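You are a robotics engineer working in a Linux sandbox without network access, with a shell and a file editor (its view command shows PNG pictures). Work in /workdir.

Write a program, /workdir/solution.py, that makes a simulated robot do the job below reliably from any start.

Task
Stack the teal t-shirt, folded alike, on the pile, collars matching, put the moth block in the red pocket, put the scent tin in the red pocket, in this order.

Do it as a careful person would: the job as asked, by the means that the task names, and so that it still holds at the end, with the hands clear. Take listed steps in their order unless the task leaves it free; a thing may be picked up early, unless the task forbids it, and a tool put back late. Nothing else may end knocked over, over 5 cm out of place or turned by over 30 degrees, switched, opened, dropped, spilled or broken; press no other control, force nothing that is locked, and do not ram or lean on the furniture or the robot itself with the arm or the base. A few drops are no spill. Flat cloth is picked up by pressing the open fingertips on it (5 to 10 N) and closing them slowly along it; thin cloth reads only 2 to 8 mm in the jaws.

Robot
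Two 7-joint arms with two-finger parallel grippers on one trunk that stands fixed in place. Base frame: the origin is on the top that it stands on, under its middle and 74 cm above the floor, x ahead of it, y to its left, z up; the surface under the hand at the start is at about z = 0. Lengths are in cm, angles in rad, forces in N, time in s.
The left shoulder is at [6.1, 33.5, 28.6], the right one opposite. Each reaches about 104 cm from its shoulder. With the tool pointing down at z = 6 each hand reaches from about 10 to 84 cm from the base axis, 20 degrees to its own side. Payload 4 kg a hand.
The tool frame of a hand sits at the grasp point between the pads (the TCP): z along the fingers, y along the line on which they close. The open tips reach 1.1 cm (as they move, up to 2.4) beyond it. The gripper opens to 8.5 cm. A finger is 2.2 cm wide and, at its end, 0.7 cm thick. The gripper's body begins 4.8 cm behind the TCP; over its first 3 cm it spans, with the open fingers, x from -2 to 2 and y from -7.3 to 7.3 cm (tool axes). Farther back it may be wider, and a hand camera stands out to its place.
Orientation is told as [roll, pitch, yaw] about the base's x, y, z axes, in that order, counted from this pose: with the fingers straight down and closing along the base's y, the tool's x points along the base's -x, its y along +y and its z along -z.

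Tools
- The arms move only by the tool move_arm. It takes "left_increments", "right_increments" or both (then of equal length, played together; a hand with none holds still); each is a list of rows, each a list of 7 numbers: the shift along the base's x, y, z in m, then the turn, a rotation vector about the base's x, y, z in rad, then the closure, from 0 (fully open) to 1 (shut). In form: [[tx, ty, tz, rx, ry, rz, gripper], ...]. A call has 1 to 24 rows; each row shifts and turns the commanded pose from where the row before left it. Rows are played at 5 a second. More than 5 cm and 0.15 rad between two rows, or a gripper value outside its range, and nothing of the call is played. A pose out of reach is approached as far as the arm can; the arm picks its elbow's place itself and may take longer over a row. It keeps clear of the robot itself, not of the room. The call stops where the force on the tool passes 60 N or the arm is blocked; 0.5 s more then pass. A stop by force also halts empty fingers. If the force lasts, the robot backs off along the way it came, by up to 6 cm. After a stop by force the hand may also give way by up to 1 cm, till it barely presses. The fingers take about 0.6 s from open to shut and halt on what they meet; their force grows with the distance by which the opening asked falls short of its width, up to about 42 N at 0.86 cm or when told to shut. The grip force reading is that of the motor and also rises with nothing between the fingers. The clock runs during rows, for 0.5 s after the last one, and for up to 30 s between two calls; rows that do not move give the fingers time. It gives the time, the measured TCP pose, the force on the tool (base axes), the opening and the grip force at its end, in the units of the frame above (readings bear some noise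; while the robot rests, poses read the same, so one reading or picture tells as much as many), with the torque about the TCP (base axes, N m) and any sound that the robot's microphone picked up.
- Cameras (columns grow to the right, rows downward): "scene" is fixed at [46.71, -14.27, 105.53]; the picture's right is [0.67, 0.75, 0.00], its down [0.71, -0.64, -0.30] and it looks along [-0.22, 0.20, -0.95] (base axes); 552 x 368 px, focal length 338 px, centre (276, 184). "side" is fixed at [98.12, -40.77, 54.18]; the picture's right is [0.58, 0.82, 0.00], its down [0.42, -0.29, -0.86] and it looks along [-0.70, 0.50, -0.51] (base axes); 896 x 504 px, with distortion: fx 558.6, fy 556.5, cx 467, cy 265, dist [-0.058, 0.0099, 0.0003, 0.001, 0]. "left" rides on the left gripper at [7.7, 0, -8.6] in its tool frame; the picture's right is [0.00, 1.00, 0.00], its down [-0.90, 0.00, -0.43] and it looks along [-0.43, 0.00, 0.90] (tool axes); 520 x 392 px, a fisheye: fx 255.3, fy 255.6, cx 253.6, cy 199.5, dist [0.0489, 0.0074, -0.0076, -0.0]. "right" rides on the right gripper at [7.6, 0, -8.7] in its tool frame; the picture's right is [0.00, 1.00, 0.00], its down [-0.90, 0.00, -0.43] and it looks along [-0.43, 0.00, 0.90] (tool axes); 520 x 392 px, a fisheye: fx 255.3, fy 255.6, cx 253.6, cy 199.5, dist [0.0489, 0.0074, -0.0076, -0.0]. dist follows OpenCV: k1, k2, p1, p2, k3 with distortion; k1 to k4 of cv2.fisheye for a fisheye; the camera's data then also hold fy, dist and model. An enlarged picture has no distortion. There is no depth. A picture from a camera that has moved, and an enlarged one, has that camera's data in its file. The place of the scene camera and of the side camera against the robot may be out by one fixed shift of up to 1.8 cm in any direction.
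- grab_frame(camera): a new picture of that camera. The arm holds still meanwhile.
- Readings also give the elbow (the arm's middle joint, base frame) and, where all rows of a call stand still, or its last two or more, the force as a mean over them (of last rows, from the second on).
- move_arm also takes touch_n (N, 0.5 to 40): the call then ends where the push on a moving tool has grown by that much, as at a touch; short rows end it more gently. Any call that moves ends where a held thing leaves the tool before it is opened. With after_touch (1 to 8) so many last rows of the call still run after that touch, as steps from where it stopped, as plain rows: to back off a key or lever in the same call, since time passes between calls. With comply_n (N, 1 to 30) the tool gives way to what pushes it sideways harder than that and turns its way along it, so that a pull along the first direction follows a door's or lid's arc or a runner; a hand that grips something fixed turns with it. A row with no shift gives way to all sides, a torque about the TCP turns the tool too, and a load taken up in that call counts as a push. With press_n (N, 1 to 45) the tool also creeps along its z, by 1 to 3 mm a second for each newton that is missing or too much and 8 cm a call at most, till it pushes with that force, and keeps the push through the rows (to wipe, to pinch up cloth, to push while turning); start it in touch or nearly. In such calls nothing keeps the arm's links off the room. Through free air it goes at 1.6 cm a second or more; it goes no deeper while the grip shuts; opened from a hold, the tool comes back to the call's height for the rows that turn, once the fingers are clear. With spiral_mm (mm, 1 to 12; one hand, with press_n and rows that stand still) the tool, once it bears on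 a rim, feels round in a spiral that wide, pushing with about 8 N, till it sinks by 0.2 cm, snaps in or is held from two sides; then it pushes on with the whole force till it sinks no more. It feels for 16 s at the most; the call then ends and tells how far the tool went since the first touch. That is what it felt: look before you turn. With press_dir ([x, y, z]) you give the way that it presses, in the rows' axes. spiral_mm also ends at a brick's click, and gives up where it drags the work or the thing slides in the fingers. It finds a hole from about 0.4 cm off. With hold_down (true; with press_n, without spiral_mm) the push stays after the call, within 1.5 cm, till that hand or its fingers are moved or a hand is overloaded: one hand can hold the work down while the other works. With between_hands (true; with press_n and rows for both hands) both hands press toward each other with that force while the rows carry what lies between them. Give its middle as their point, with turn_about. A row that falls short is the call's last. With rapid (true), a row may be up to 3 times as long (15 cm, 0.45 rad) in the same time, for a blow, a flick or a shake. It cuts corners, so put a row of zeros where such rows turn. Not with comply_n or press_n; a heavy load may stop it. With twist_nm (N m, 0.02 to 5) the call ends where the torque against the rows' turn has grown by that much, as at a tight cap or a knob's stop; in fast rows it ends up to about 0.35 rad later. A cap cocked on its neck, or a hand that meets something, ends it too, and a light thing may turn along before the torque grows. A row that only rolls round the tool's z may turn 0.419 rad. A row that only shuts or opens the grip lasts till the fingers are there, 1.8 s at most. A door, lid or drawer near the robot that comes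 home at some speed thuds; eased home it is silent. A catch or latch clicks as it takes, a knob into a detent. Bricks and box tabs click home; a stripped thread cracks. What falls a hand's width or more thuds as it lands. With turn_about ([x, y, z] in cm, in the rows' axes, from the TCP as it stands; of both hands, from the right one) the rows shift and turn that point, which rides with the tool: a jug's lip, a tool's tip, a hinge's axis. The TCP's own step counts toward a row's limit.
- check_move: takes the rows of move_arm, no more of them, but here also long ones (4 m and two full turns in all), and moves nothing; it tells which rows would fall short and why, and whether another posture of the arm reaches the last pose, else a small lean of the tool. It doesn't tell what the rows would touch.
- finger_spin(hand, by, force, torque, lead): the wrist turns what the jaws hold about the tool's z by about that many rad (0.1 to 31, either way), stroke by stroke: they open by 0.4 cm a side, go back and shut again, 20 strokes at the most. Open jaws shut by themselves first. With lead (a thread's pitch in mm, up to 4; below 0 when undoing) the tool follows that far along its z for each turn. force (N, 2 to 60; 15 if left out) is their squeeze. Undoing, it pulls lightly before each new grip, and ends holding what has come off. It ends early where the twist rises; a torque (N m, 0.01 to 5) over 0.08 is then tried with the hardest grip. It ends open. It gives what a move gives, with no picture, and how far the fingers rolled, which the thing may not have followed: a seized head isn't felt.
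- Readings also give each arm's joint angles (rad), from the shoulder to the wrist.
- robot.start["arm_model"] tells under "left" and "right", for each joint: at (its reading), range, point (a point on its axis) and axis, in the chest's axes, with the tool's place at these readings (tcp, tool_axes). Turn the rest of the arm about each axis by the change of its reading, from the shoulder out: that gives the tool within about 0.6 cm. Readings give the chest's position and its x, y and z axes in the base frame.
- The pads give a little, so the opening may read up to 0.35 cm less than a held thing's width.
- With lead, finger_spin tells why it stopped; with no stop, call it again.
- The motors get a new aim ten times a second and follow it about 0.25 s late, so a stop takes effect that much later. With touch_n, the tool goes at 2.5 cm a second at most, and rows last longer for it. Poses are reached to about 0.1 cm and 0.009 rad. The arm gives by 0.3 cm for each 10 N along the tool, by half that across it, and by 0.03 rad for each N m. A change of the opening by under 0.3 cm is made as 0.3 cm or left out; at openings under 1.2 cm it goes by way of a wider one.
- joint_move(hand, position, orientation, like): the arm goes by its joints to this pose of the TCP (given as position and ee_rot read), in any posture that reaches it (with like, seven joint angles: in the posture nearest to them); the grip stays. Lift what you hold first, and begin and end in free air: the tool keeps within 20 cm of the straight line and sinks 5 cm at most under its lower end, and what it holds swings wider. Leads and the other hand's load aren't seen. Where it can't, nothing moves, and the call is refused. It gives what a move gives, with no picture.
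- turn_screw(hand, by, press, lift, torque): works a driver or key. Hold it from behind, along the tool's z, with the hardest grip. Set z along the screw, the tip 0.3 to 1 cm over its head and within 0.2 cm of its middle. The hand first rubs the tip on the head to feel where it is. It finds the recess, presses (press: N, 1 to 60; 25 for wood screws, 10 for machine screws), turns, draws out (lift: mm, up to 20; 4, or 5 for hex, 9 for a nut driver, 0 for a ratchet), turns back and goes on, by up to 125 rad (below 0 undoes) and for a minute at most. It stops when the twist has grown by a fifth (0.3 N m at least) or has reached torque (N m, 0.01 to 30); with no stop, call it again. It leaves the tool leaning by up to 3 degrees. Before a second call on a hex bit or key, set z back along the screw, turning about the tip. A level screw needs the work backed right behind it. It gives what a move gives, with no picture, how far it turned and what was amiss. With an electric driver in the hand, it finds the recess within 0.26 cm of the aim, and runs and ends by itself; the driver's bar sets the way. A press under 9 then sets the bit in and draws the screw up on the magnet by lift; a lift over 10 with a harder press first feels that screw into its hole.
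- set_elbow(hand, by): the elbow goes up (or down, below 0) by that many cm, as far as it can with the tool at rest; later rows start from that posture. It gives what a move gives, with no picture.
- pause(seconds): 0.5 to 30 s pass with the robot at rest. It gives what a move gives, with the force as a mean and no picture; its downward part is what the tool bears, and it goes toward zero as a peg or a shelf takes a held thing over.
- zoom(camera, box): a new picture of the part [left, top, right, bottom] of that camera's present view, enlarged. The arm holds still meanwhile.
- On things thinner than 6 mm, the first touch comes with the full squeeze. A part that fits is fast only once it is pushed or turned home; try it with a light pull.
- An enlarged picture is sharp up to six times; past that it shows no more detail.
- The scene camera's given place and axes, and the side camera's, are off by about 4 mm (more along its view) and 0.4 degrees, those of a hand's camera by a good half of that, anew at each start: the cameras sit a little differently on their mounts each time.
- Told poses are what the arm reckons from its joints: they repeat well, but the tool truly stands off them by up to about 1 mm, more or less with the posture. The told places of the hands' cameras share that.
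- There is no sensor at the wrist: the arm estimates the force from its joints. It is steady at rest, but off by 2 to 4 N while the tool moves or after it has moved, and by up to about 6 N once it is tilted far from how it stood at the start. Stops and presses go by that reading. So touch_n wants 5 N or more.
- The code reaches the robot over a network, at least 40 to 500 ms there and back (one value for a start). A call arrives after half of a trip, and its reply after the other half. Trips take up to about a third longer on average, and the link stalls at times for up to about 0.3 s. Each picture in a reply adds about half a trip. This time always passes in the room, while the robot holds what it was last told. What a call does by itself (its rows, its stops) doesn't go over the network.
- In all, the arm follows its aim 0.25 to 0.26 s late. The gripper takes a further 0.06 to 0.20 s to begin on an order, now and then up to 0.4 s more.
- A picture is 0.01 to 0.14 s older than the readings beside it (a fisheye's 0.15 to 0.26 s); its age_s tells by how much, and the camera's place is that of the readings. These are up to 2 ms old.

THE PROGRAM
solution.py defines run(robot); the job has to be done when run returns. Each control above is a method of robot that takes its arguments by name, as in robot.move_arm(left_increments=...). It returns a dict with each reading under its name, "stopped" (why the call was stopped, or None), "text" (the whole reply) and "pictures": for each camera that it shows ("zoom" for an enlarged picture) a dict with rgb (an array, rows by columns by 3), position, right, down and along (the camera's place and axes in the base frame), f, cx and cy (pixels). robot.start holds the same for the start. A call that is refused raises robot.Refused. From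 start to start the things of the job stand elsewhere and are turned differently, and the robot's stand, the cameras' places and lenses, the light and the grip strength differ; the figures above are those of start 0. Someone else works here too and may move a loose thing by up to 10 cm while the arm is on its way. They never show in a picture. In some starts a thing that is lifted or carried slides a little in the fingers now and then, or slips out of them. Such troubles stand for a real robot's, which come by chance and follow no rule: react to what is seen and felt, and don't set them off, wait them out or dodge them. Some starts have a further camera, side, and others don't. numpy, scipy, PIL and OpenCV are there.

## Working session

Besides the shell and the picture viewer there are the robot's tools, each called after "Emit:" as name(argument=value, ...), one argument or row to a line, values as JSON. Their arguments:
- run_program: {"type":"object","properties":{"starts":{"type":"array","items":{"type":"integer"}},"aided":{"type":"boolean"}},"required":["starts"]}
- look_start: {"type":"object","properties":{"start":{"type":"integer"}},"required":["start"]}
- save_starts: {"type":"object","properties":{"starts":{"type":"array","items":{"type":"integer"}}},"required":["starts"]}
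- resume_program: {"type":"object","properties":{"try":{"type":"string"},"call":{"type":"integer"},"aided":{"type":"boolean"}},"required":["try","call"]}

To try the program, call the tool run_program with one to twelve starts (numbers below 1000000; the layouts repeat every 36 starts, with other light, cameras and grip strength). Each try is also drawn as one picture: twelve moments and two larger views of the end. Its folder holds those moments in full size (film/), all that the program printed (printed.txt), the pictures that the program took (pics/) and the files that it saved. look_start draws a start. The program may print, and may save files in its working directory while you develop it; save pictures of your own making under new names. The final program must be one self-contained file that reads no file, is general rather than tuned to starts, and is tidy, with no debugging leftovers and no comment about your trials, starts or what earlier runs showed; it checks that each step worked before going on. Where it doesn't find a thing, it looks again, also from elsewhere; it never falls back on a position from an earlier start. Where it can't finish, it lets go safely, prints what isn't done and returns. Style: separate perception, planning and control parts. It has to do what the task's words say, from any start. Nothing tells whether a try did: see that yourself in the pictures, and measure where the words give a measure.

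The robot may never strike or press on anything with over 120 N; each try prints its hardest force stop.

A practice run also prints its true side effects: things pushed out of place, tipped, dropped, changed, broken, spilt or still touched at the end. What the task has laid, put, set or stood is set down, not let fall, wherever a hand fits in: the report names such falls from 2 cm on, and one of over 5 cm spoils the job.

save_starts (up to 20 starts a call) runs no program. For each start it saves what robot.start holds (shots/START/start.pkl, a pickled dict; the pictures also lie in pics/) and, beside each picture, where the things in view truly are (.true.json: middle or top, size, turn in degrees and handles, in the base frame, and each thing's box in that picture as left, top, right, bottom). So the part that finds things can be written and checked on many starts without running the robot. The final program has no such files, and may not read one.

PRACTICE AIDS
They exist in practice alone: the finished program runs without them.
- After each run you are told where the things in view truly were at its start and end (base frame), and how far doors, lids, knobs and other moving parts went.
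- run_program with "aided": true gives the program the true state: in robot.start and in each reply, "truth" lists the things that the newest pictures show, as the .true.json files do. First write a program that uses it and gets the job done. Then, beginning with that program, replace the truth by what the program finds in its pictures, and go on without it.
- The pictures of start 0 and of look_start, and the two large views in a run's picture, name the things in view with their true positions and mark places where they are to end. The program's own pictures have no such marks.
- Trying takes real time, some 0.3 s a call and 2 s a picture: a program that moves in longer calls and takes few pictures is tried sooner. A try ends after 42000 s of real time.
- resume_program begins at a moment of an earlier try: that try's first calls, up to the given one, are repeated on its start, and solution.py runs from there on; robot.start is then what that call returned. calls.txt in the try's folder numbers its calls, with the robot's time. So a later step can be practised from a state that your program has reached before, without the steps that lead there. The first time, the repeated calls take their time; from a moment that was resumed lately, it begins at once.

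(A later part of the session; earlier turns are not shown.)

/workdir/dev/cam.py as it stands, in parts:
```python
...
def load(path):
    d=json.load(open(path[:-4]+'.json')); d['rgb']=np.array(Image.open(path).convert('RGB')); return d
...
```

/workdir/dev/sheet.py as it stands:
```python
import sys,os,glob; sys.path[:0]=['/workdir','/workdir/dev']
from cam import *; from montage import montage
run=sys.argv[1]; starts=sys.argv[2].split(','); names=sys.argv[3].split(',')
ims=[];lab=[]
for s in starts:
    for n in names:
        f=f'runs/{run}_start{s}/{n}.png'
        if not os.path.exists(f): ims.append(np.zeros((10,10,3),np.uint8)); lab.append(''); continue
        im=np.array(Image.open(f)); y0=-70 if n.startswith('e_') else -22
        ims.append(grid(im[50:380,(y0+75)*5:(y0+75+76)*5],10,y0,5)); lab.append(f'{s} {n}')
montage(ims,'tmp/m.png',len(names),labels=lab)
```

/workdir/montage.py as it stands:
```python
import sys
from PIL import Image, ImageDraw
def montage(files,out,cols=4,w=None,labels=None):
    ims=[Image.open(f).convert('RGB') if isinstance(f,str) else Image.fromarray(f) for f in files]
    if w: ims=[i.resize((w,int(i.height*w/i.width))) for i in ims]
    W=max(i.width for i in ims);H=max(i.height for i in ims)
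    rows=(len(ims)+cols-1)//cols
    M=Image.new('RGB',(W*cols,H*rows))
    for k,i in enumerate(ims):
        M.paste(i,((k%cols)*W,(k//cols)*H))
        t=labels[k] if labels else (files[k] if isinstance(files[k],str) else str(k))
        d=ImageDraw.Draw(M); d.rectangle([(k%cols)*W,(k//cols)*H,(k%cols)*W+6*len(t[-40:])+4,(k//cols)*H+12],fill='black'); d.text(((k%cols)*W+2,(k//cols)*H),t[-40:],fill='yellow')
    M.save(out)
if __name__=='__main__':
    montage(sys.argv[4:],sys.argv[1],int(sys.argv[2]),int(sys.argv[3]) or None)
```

View /workdir/tmp/m.png

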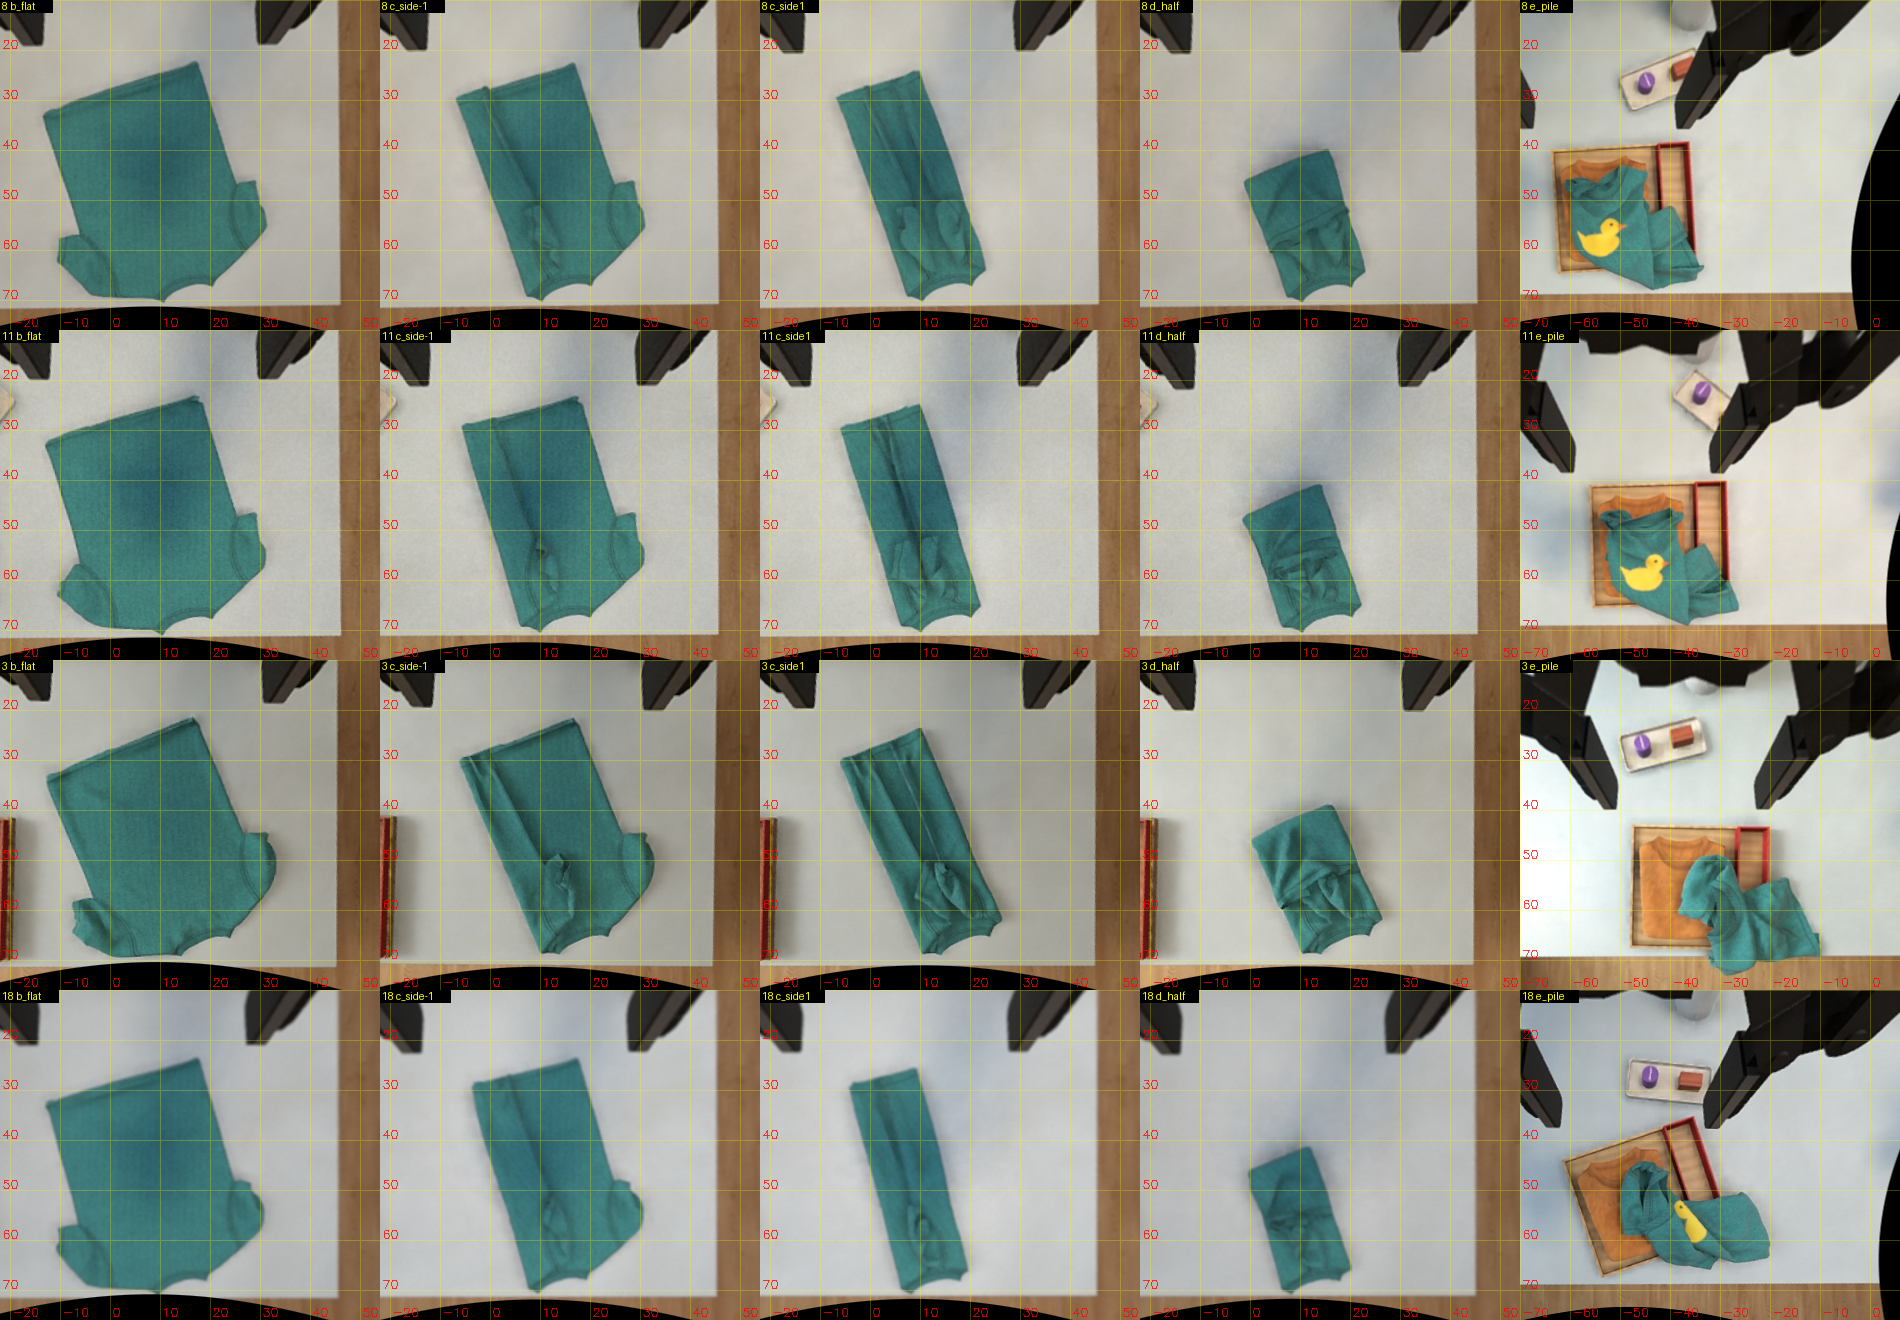

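```bash
cd /workdir && python3 montage.py tmp/m.png 2 896 runs/004_start8/pics/058_side.png runs/004_start8/pics/069_side.png runs/004_start8/pics/076_side.png runs/004_start8/pics/083_side.png && grep -n -A3 -E "half|packet|lift3|lay3|strip" runs/004_start8/printed.txt | cut -c1-220 | head -90
```

```text
104:strip [47.1815567   8.85192204] [0.942323  0.3347049] 43.81647478476171 17.049352398193644
105:[ 2071s #45] half above rows 14 real 10 sim 5.5 stop None 
106-      l [25.2, 8.2, 8.1] F [-0.2, -0.2, -1.1] w 5.05 q [1.0, 0.3, 0.2, 2.4, -0.4, 0.4, -2.0] 
107-      r [29.9, -4.6, 8.0] F [0.0, 0.6, -0.4] w 4.98 q [0.6, 0.4, -0.2, 2.1, -0.1, 0.5, -1.5]
108:[ 2080s #46] half down rows 2 real 9 sim 2.0 stop None 
109-      l [25.2, 8.3, 1.4] F [-1.0, 0.1, 1.2] w 5.05 q [0.8, 0.5, -0.0, 2.4, -0.6, 0.1, -1.8] 
110-      r [29.7, -4.5, 1.4] F [0.9, 0.2, 0.0] w 4.98 q [0.6, 0.6, -0.2, 2.2, -0.1, 0.3, -1.5]
111:[ 2118s #47] half pinch rows 7 real 38 sim 2.7 stop None 
112-      l [27.4, 8.0, 0.7] F [-1.7, 1.1, 1.2] w 0.23 q [0.8, 0.6, -0.0, 2.4, -0.5, 0.1, -1.8] 
113-      r [31.3, -2.9, 0.6] F [-1.3, -1.4, 2.6] w 0.19 q [0.6, 0.6, -0.2, 2.1, -0.1, 0.3, -1.5]
114:[ 2195s #48] halffold rows 13 real 77 sim 3.5 stop None 
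115-      l [52.6, 16.9, 2.2] F [-2.8, 0.5, 1.6] w 0.23 q [0.4, 0.7, 0.3, 1.8, -0.5, 0.6, -1.3] 
116-      r [56.4, 6.0, 2.1] F [-1.4, -0.5, 0.3] w 0.19 q [0.5, 1.0, -0.1, 1.1, -0.1, 1.0, -1.4]
117-[ 2257s #49] release rows 7 real 62 sim 3.0 stop None 
--
125:packet [55.37936401 11.10604954] [0.95447998 0.298275  ] 27.107231383141475 17.968085585778212
126-   !! no reach right [67.71946885  7.83803414] 0.5
127:[ 2284s #53] packet above rows 16 real 14 sim 6.4 stop None 
128-      l [63.6, 20.8, 20.1] F [-1.3, -1.0, -0.9] w 6.5 q [0.3, 0.7, 0.4, 1.2, -0.4, 1.3, -1.8] 
129-      r [65.7, 5.2, 20.7] F [-0.4, -0.2, 1.4] w 6.54 q [0.5, 1.2, 0.0, 0.0, -0.2, 1.8, -1.7] 
130-      ! right hand out of reach, approached as far as the arm can: row 13 (row 13: joint 4 at its end (1 is at the shoulder); short by 3.4 cm and 0.105 rad)
131:[ 2294s #54] packet down rows 4 real 10 sim 1.9 stop None 
132-      l [63.7, 20.8, 1.8] F [1.6, -0.3, 0.3] w 6.5 q [0.3, 0.9, 0.3, 1.4, -0.5, 0.9, -1.6] 
133-      r [67.7, 7.8, 1.7] F [-0.1, 0.2, -0.2] w 6.54 q [0.5, 1.4, 0.0, 0.2, -0.2, 1.5, -1.8]
134:[ 2334s #55] packet pinch rows 7 real 40 sim 2.2 stop None 
135-      l [60.9, 19.8, 0.7] F [1.7, 1.3, 1.5] w 0.23 q [0.3, 0.9, 0.3, 1.5, -0.5, 0.8, -1.6] 
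136-      r [64.9, 7.2, 0.8] F [0.3, 0.8, 3.2] w 0.3 q [0.5, 1.2, 0.0, 0.6, -0.2, 1.3, -1.7]
137:[ 2406s #56] lift3 rows 9 real 72 sim 2.7 stop None 
138-      l [49.4, 16.2, 29.0] F [-0.8, 0.8, -1.6] w 0.23 q [0.6, 0.3, 0.5, 1.5, -0.3, 1.3, -2.0] 
139-      r [53.4, 3.4, 28.9] F [0.3, 0.7, -0.1] w 0.3 q [0.6, 0.7, 0.0, 0.8, -0.2, 1.6, -1.8]
140-   snap #57 scene {'top_z': 31.3, 'own_corners': [[40.8, 5.5, 0.1], [36.4, 9.9, 0.2], [45.8, 13.6, 21.0], [48.9, 5.3, 18.3]], 'lies_open': 0.22, 'neck': [55.0, 10.0, 28.8]}
--
142:[ 2606s #59] lay3 rows 24 real 178 sim 7.4 stop None 
143-      l [47.3, -46.3, 7.5] F [0.2, 0.1, 0.6] w 0.23 q [1.2, 1.2, 0.4, 0.6, -0.6, 0.7, -2.4] 
144-      r [48.0, -59.5, 7.5] F [0.5, 1.4, 1.1] w 0.3 q [-0.6, 0.7, 0.1, 1.5, -0.2, 1.0, -0.7]
145:[ 2654s #60] lay3 rows 1 real 48 sim 1.7 stop None 
146-      l [45.8, -46.4, 5.9] F [0.4, 1.3, 1.9] w 0.23 q [1.2, 1.2, 0.4, 0.6, -0.6, 0.7, -2.5] 
147-      r [46.6, -59.5, 6.1] F [1.5, -0.8, 2.1] w 0.3 q [-0.6, 0.7, 0.1, 1.6, -0.2, 1.0, -0.7]
148-[ 2696s #61] release rows 6 real 42 sim 2.0 stop None 
```

View /workdir/tmp/m.png

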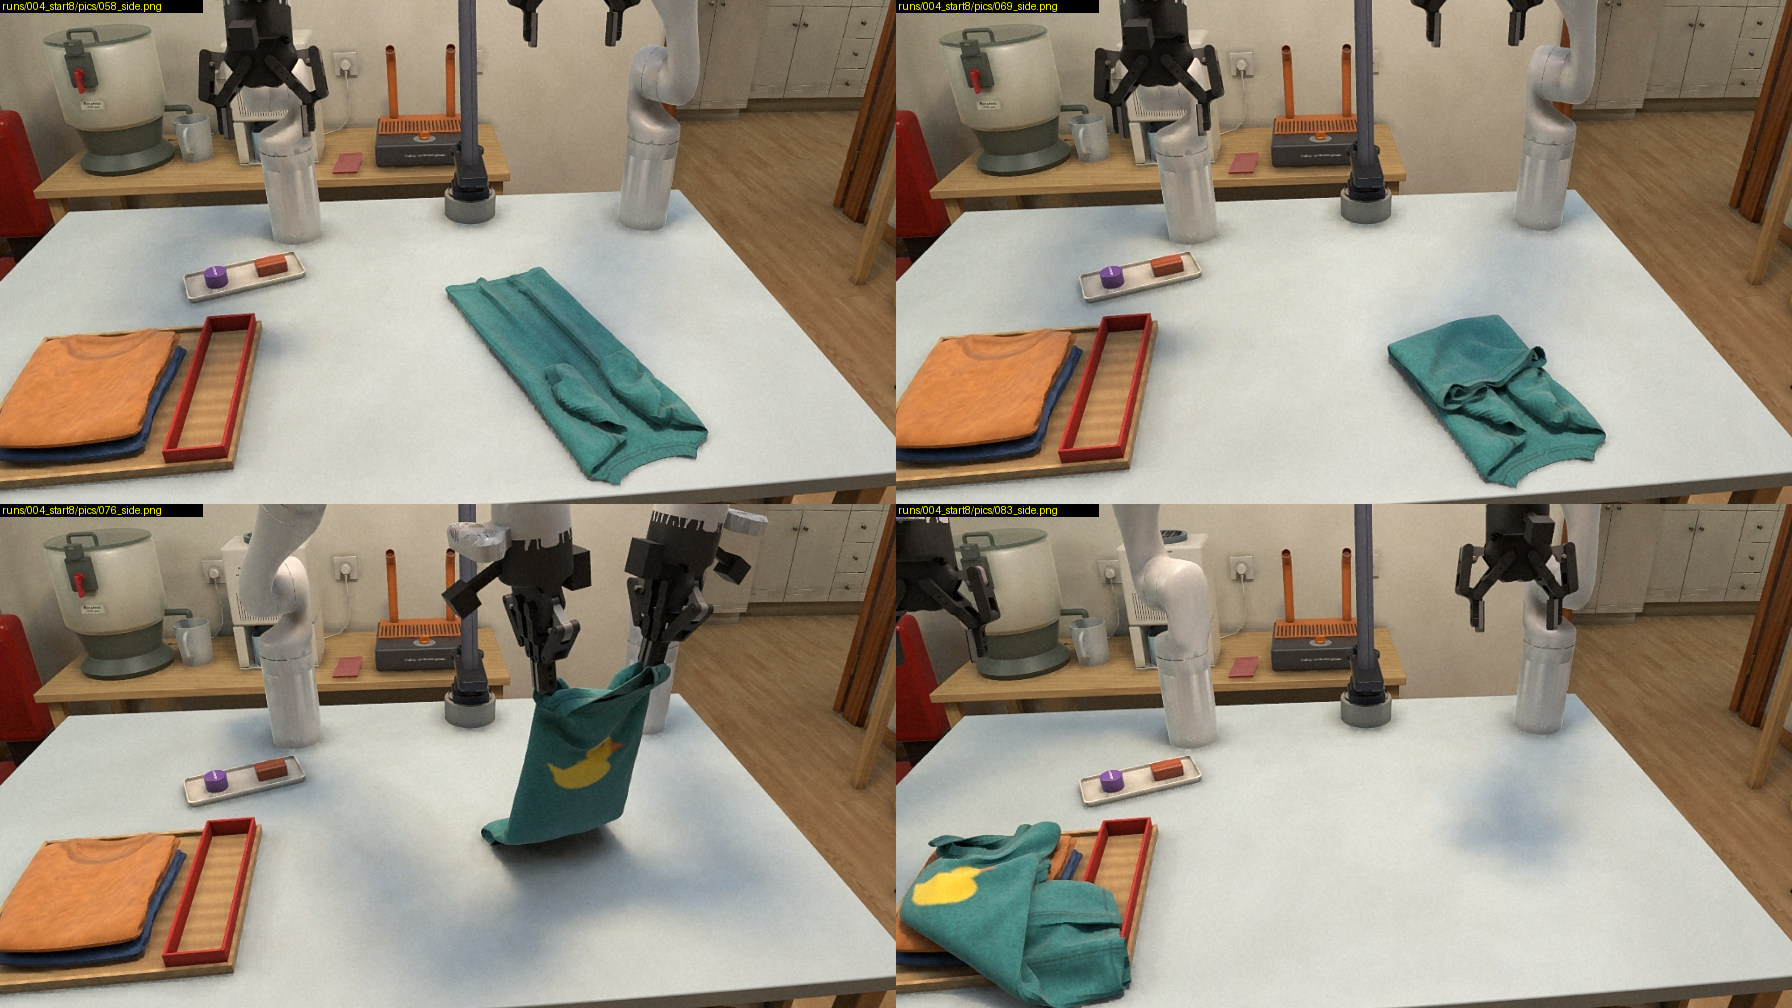

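```bash
cd /workdir && grep -n -B1 -A3 -E "side-1|fold rows" runs/004_start9/printed.txt | cut -c1-230 | head -60; python3 dev/sheet.py 004 4,6,9 a_cuffs,b_flat,c_cuff-1,c_side-1,c_side1; python3 - <<'E'
import json,glob,numpy as np
for n in range(20):
    T={}
    for f in glob.glob(f'/workdir/shots/{n}/pics/*.true.json'):
        for t in json.load(open(f))['things']: T[t['name']]=t
    o=T.get('folded orange t-shirt'); d=[t for k,t in T.items() if 'dish' in k]
    print(n,[ (k[:6],np.round(t.get('centre',t.get('top'))[:2]).tolist(),t.get('yaw')) for k,t in T.items() if k.startswith(('folded o','teal','moth','scent')) or 'dish' in k])
E
```

```text
62-   snap #24 side {'top_z': 2.8, 'own_corners': [[26.7, -7.6, 0.2], [15.9, 20.4, 0.2], [41.0, 34.3, 0.8], [54.7, 1.7, 0.4]], 'lies_open': 0.9, 'neck': [57.0, 24.0, 0.2]}
63:[ 1770s #25] side-1 above rows 10 real 7 sim 3.4 stop None 
64-      l [49.6, 4.7, 24.3] F [1.3, 0.5, 0.3] w 4.64 q [3.1, -0.9, 1.7, 1.3, 0.9, 1.6, -1.5] 
65-      r [29.9, -8.4, 21.4] F [-0.6, -1.3, 2.5] w 4.21 q [0.6, 0.2, -0.3, 1.9, 0.1, 1.0, -0.6] 
66-      ! left hand out of reach, approached as far as the arm can: row 6 (row 6: joint 1 at its end (1 is at the shoulder); short by 2.4 cm and 0.017 rad)
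67:[ 1774s #26] side-1 down rows 5 real 4 sim 1.1 stop None 
68-      l [50.7, 4.2, 18.9] F [1.4, 1.0, -0.9] w 4.03 q [3.1, -1.1, 1.6, 1.4, 1.1, 1.6, -1.6] 
69-      r [29.1, -7.2, 13.1] F [1.5, -0.2, 2.2] w 3.53 q [0.7, 0.3, -0.2, 2.1, 0.1, 0.8, -0.7] 
70-      ! left hand out of reach, approached as far as the arm can: row 2 (row 2: joint 1 at its end (1 is at the shoulder); short by 4.1 cm and 0.017 rad)
71:[ 1781s #27] side-1 pinch rows 7 real 7 sim 2.2 stop None 
72-      l [50.1, 5.8, 18.2] F [0.4, -0.3, 0.0] w 0.0 q [3.0, -1.1, 1.6, 1.5, 1.1, 1.6, -1.6] 
73-      r [28.5, -5.7, 12.9] F [-0.2, -0.1, 2.2] w 0.0 q [0.7, 0.3, -0.3, 2.0, 0.2, 0.8, -0.7]
74:[ 1788s #28] fold rows 6 real 7 sim 2.0 stop None 
75-      l [48.7, 9.4, 19.3] F [2.5, 1.3, 0.9] w 0.0 q [2.9, -1.0, 1.6, 1.5, 1.0, 1.6, -1.6] 
76-      r [25.2, 2.8, 13.9] F [0.7, 0.0, 1.5] w 0.0 q [0.9, 0.4, -0.3, 1.9, 0.1, 0.9, -0.9]
77-   snap #29 right {'top_z': 2.8, 'own_corners': [[26.7, -7.6, 0.2], [15.9, 20.4, 0.2], [41.0, 34.3, 0.8], [54.7, 1.7, 0.4]], 'lies_open': 0.9, 'neck': [57.0, 24.0, 0.2]}
--
95-      r [19.0, 18.5, 0.4] F [-0.3, 2.9, 6.1] w 0.36 q [1.1, 0.9, -0.3, 1.5, 0.3, 0.8, -1.1]
96:[ 1991s #38] fold rows 6 real 56 sim 2.1 stop None 
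97-      l [47.4, 21.2, 1.2] F [0.3, 0.2, 0.4] w 0.43 q [2.6, -1.2, 1.8, 1.9, 1.3, 1.3, -1.8] 
98-      r [22.7, 11.0, 1.2] F [-0.8, 0.9, 4.4] w 0.36 q [1.0, 0.8, -0.3, 1.8, 0.4, 0.7, -1.1]
99-   snap #39 right {'top_z': 3.6, 'own_corners': [[26.5, -7.2, 0.2], [19.3, 11.9, 2.3], [47.6, 21.5, 0.5], [54.7, 1.7, 0.4]], 'lies_open': 0.67, 'neck': [56.9, 24.1, 0.2]}
0 [('teal t', [44.0, 46.0], None), ('moth b', [26.0, -17.0], -180.0), ('scent ', [26.0, -8.0], -180.0), ('long d', [26.0, -12.0], -180.0), ('folded', [52.0, -24.0], 92.0)]
1 [('teal t', [51.0, 39.0], None), ('moth b', [27.0, -30.0], -80.0), ('scent ', [18.0, -31.0], -80.0), ('folded', [51.0, -33.0], 76.0), ('long d', [22.0, -30.0], -80.0)]
2 [('teal t', [43.0, 53.0], None), ('moth b', [19.0, -26.0], 145.0), ('scent ', [24.0, -19.0], 145.0), ('folded', [52.0, -25.0], 81.0), ('long d', [22.0, -23.0], 145.0)]
3 [('teal t', [47.0, 31.0], None), ('moth b', [21.0, -38.0], 15.0), ('scent ', [24.0, -47.0], 15.0), ('long d', [23.0, -43.0], 15.0)]
4 [('teal t', [53.0, 29.0], None), ('moth b', [26.0, -59.0], 179.0), ('scent ', [26.0, -50.0], 179.0), ('long d', [26.0, -54.0], 179.0)]
5 [('teal t', [52.0, 42.0], None), ('moth b', [32.0, -35.0], -173.0), ('scent ', [31.0, -26.0], -173.0), ('long d', [31.0, -30.0], -173.0), ('folded', [53.0, -39.0], 92.0)]
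6 [('teal t', [41.0, 29.0], None), ('moth b', [26.0, -43.0], 179.0), ('scent ', [26.0, -34.0], 179.0), ('folded', [53.0, -36.0], 85.0), ('long d', [26.0, -39.0], 179.0)]
7 [('teal t', [43.0, 37.0], None), ('moth b', [17.0, -19.0], 79.0), ('scent ', [26.0, -20.0], 79.0), ('folded', [51.0, -38.0], 98.0), ('long d', [21.0, -20.0], 79.0)]
8 [('teal t', [44.0, 27.0], None), ('moth b', [20.0, -35.0], 22.0), ('scent ', [24.0, -44.0], 22.0), ('long d', [22.0, -40.0], 22.0), ('folded', [52.0, -53.0], 94.0)]
9 [('teal t', [36.0, 39.0], None), ('moth b', [8.0, -13.0], 70.0), ('scent ', [16.0, -16.0], 70.0), ('folded', [42.0, -34.0], 96.0)]
10 [('teal t', [49.0, 50.0], None), ('moth b', [18.0, -14.0], 125.0), ('scent ', [25.0, -9.0], 125.0), ('long d', [21.0, -11.0], 125.0), ('folded', [50.0, -28.0], 96.0)]
11 [('teal t', [48.0, 28.0], None), ('moth b', [24.0, -25.0], -39.0), ('scent ', [19.0, -32.0], -39.0), ('folded', [53.0, -45.0], 92.0), ('long d', [21.0, -29.0], -39.0)]
12 [('teal t', [39.0, 41.0], None), ('moth b', [20.0, -38.0], 130.0), ('scent ', [27.0, -32.0], 130.0), ('folded', [52.0, -41.0], 94.0), ('long d', [24.0, -35.0], 130.0)]
13 [('teal t', [49.0, 42.0], None), ('moth b', [21.0, -30.0], 1.0), ('scent ', [22.0, -39.0], 1.0), ('folded', [50.0, -42.0], 111.0), ('long d', [21.0, -35.0], 1.0)]
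14 [('teal t', [34.0, 39.0], None), ('moth b', [16.0, -19.0], -102.0), ('scent ', [8.0, -17.0], -102.0), ('folded', [42.0, -35.0], 82.0)]
15 [('teal t', [52.0, 31.0], None), ('moth b', [23.0, -27.0], -11.0), ('scent ', [21.0, -36.0], -11.0), ('folded', [54.0, -38.0], 84.0), ('long d', [22.0, -31.0], -11.0)]
16 [('teal t', [30.0, 41.0], None), ('moth b', [16.0, -10.0], -17.0), ('scent ', [13.0, -18.0], -17.0), ('folded', [44.0, -32.0], 101.0), ('long d', [15.0, -14.0], -17.0)]
17 [('teal t', [38.0, 45.0], None), ('moth b', [23.0, -12.0], -2.0), ('scent ', [23.0, -21.0], -2.0), ('folded', [46.0, -23.0], 77.0), ('long d', [23.0, -16.0], -2.0)]
18 [('teal t', [52.0, 32.0], None), ('moth b', [26.0, -35.0], -6.0), ('scent ', [25.0, -44.0], -6.0), ('folded', [52.0, -48.0], 109.0), ('long d', [25.0, -39.0], -6.0)]
19 [('teal t', [50.0, 52.0], None), ('moth b', [17.0, -13.0], 105.0), ('scent ', [25.0, -10.0], 105.0), ('long d', [21.0, -12.0], 105.0), ('folded', [49.0, -23.0], 93.0)]
```

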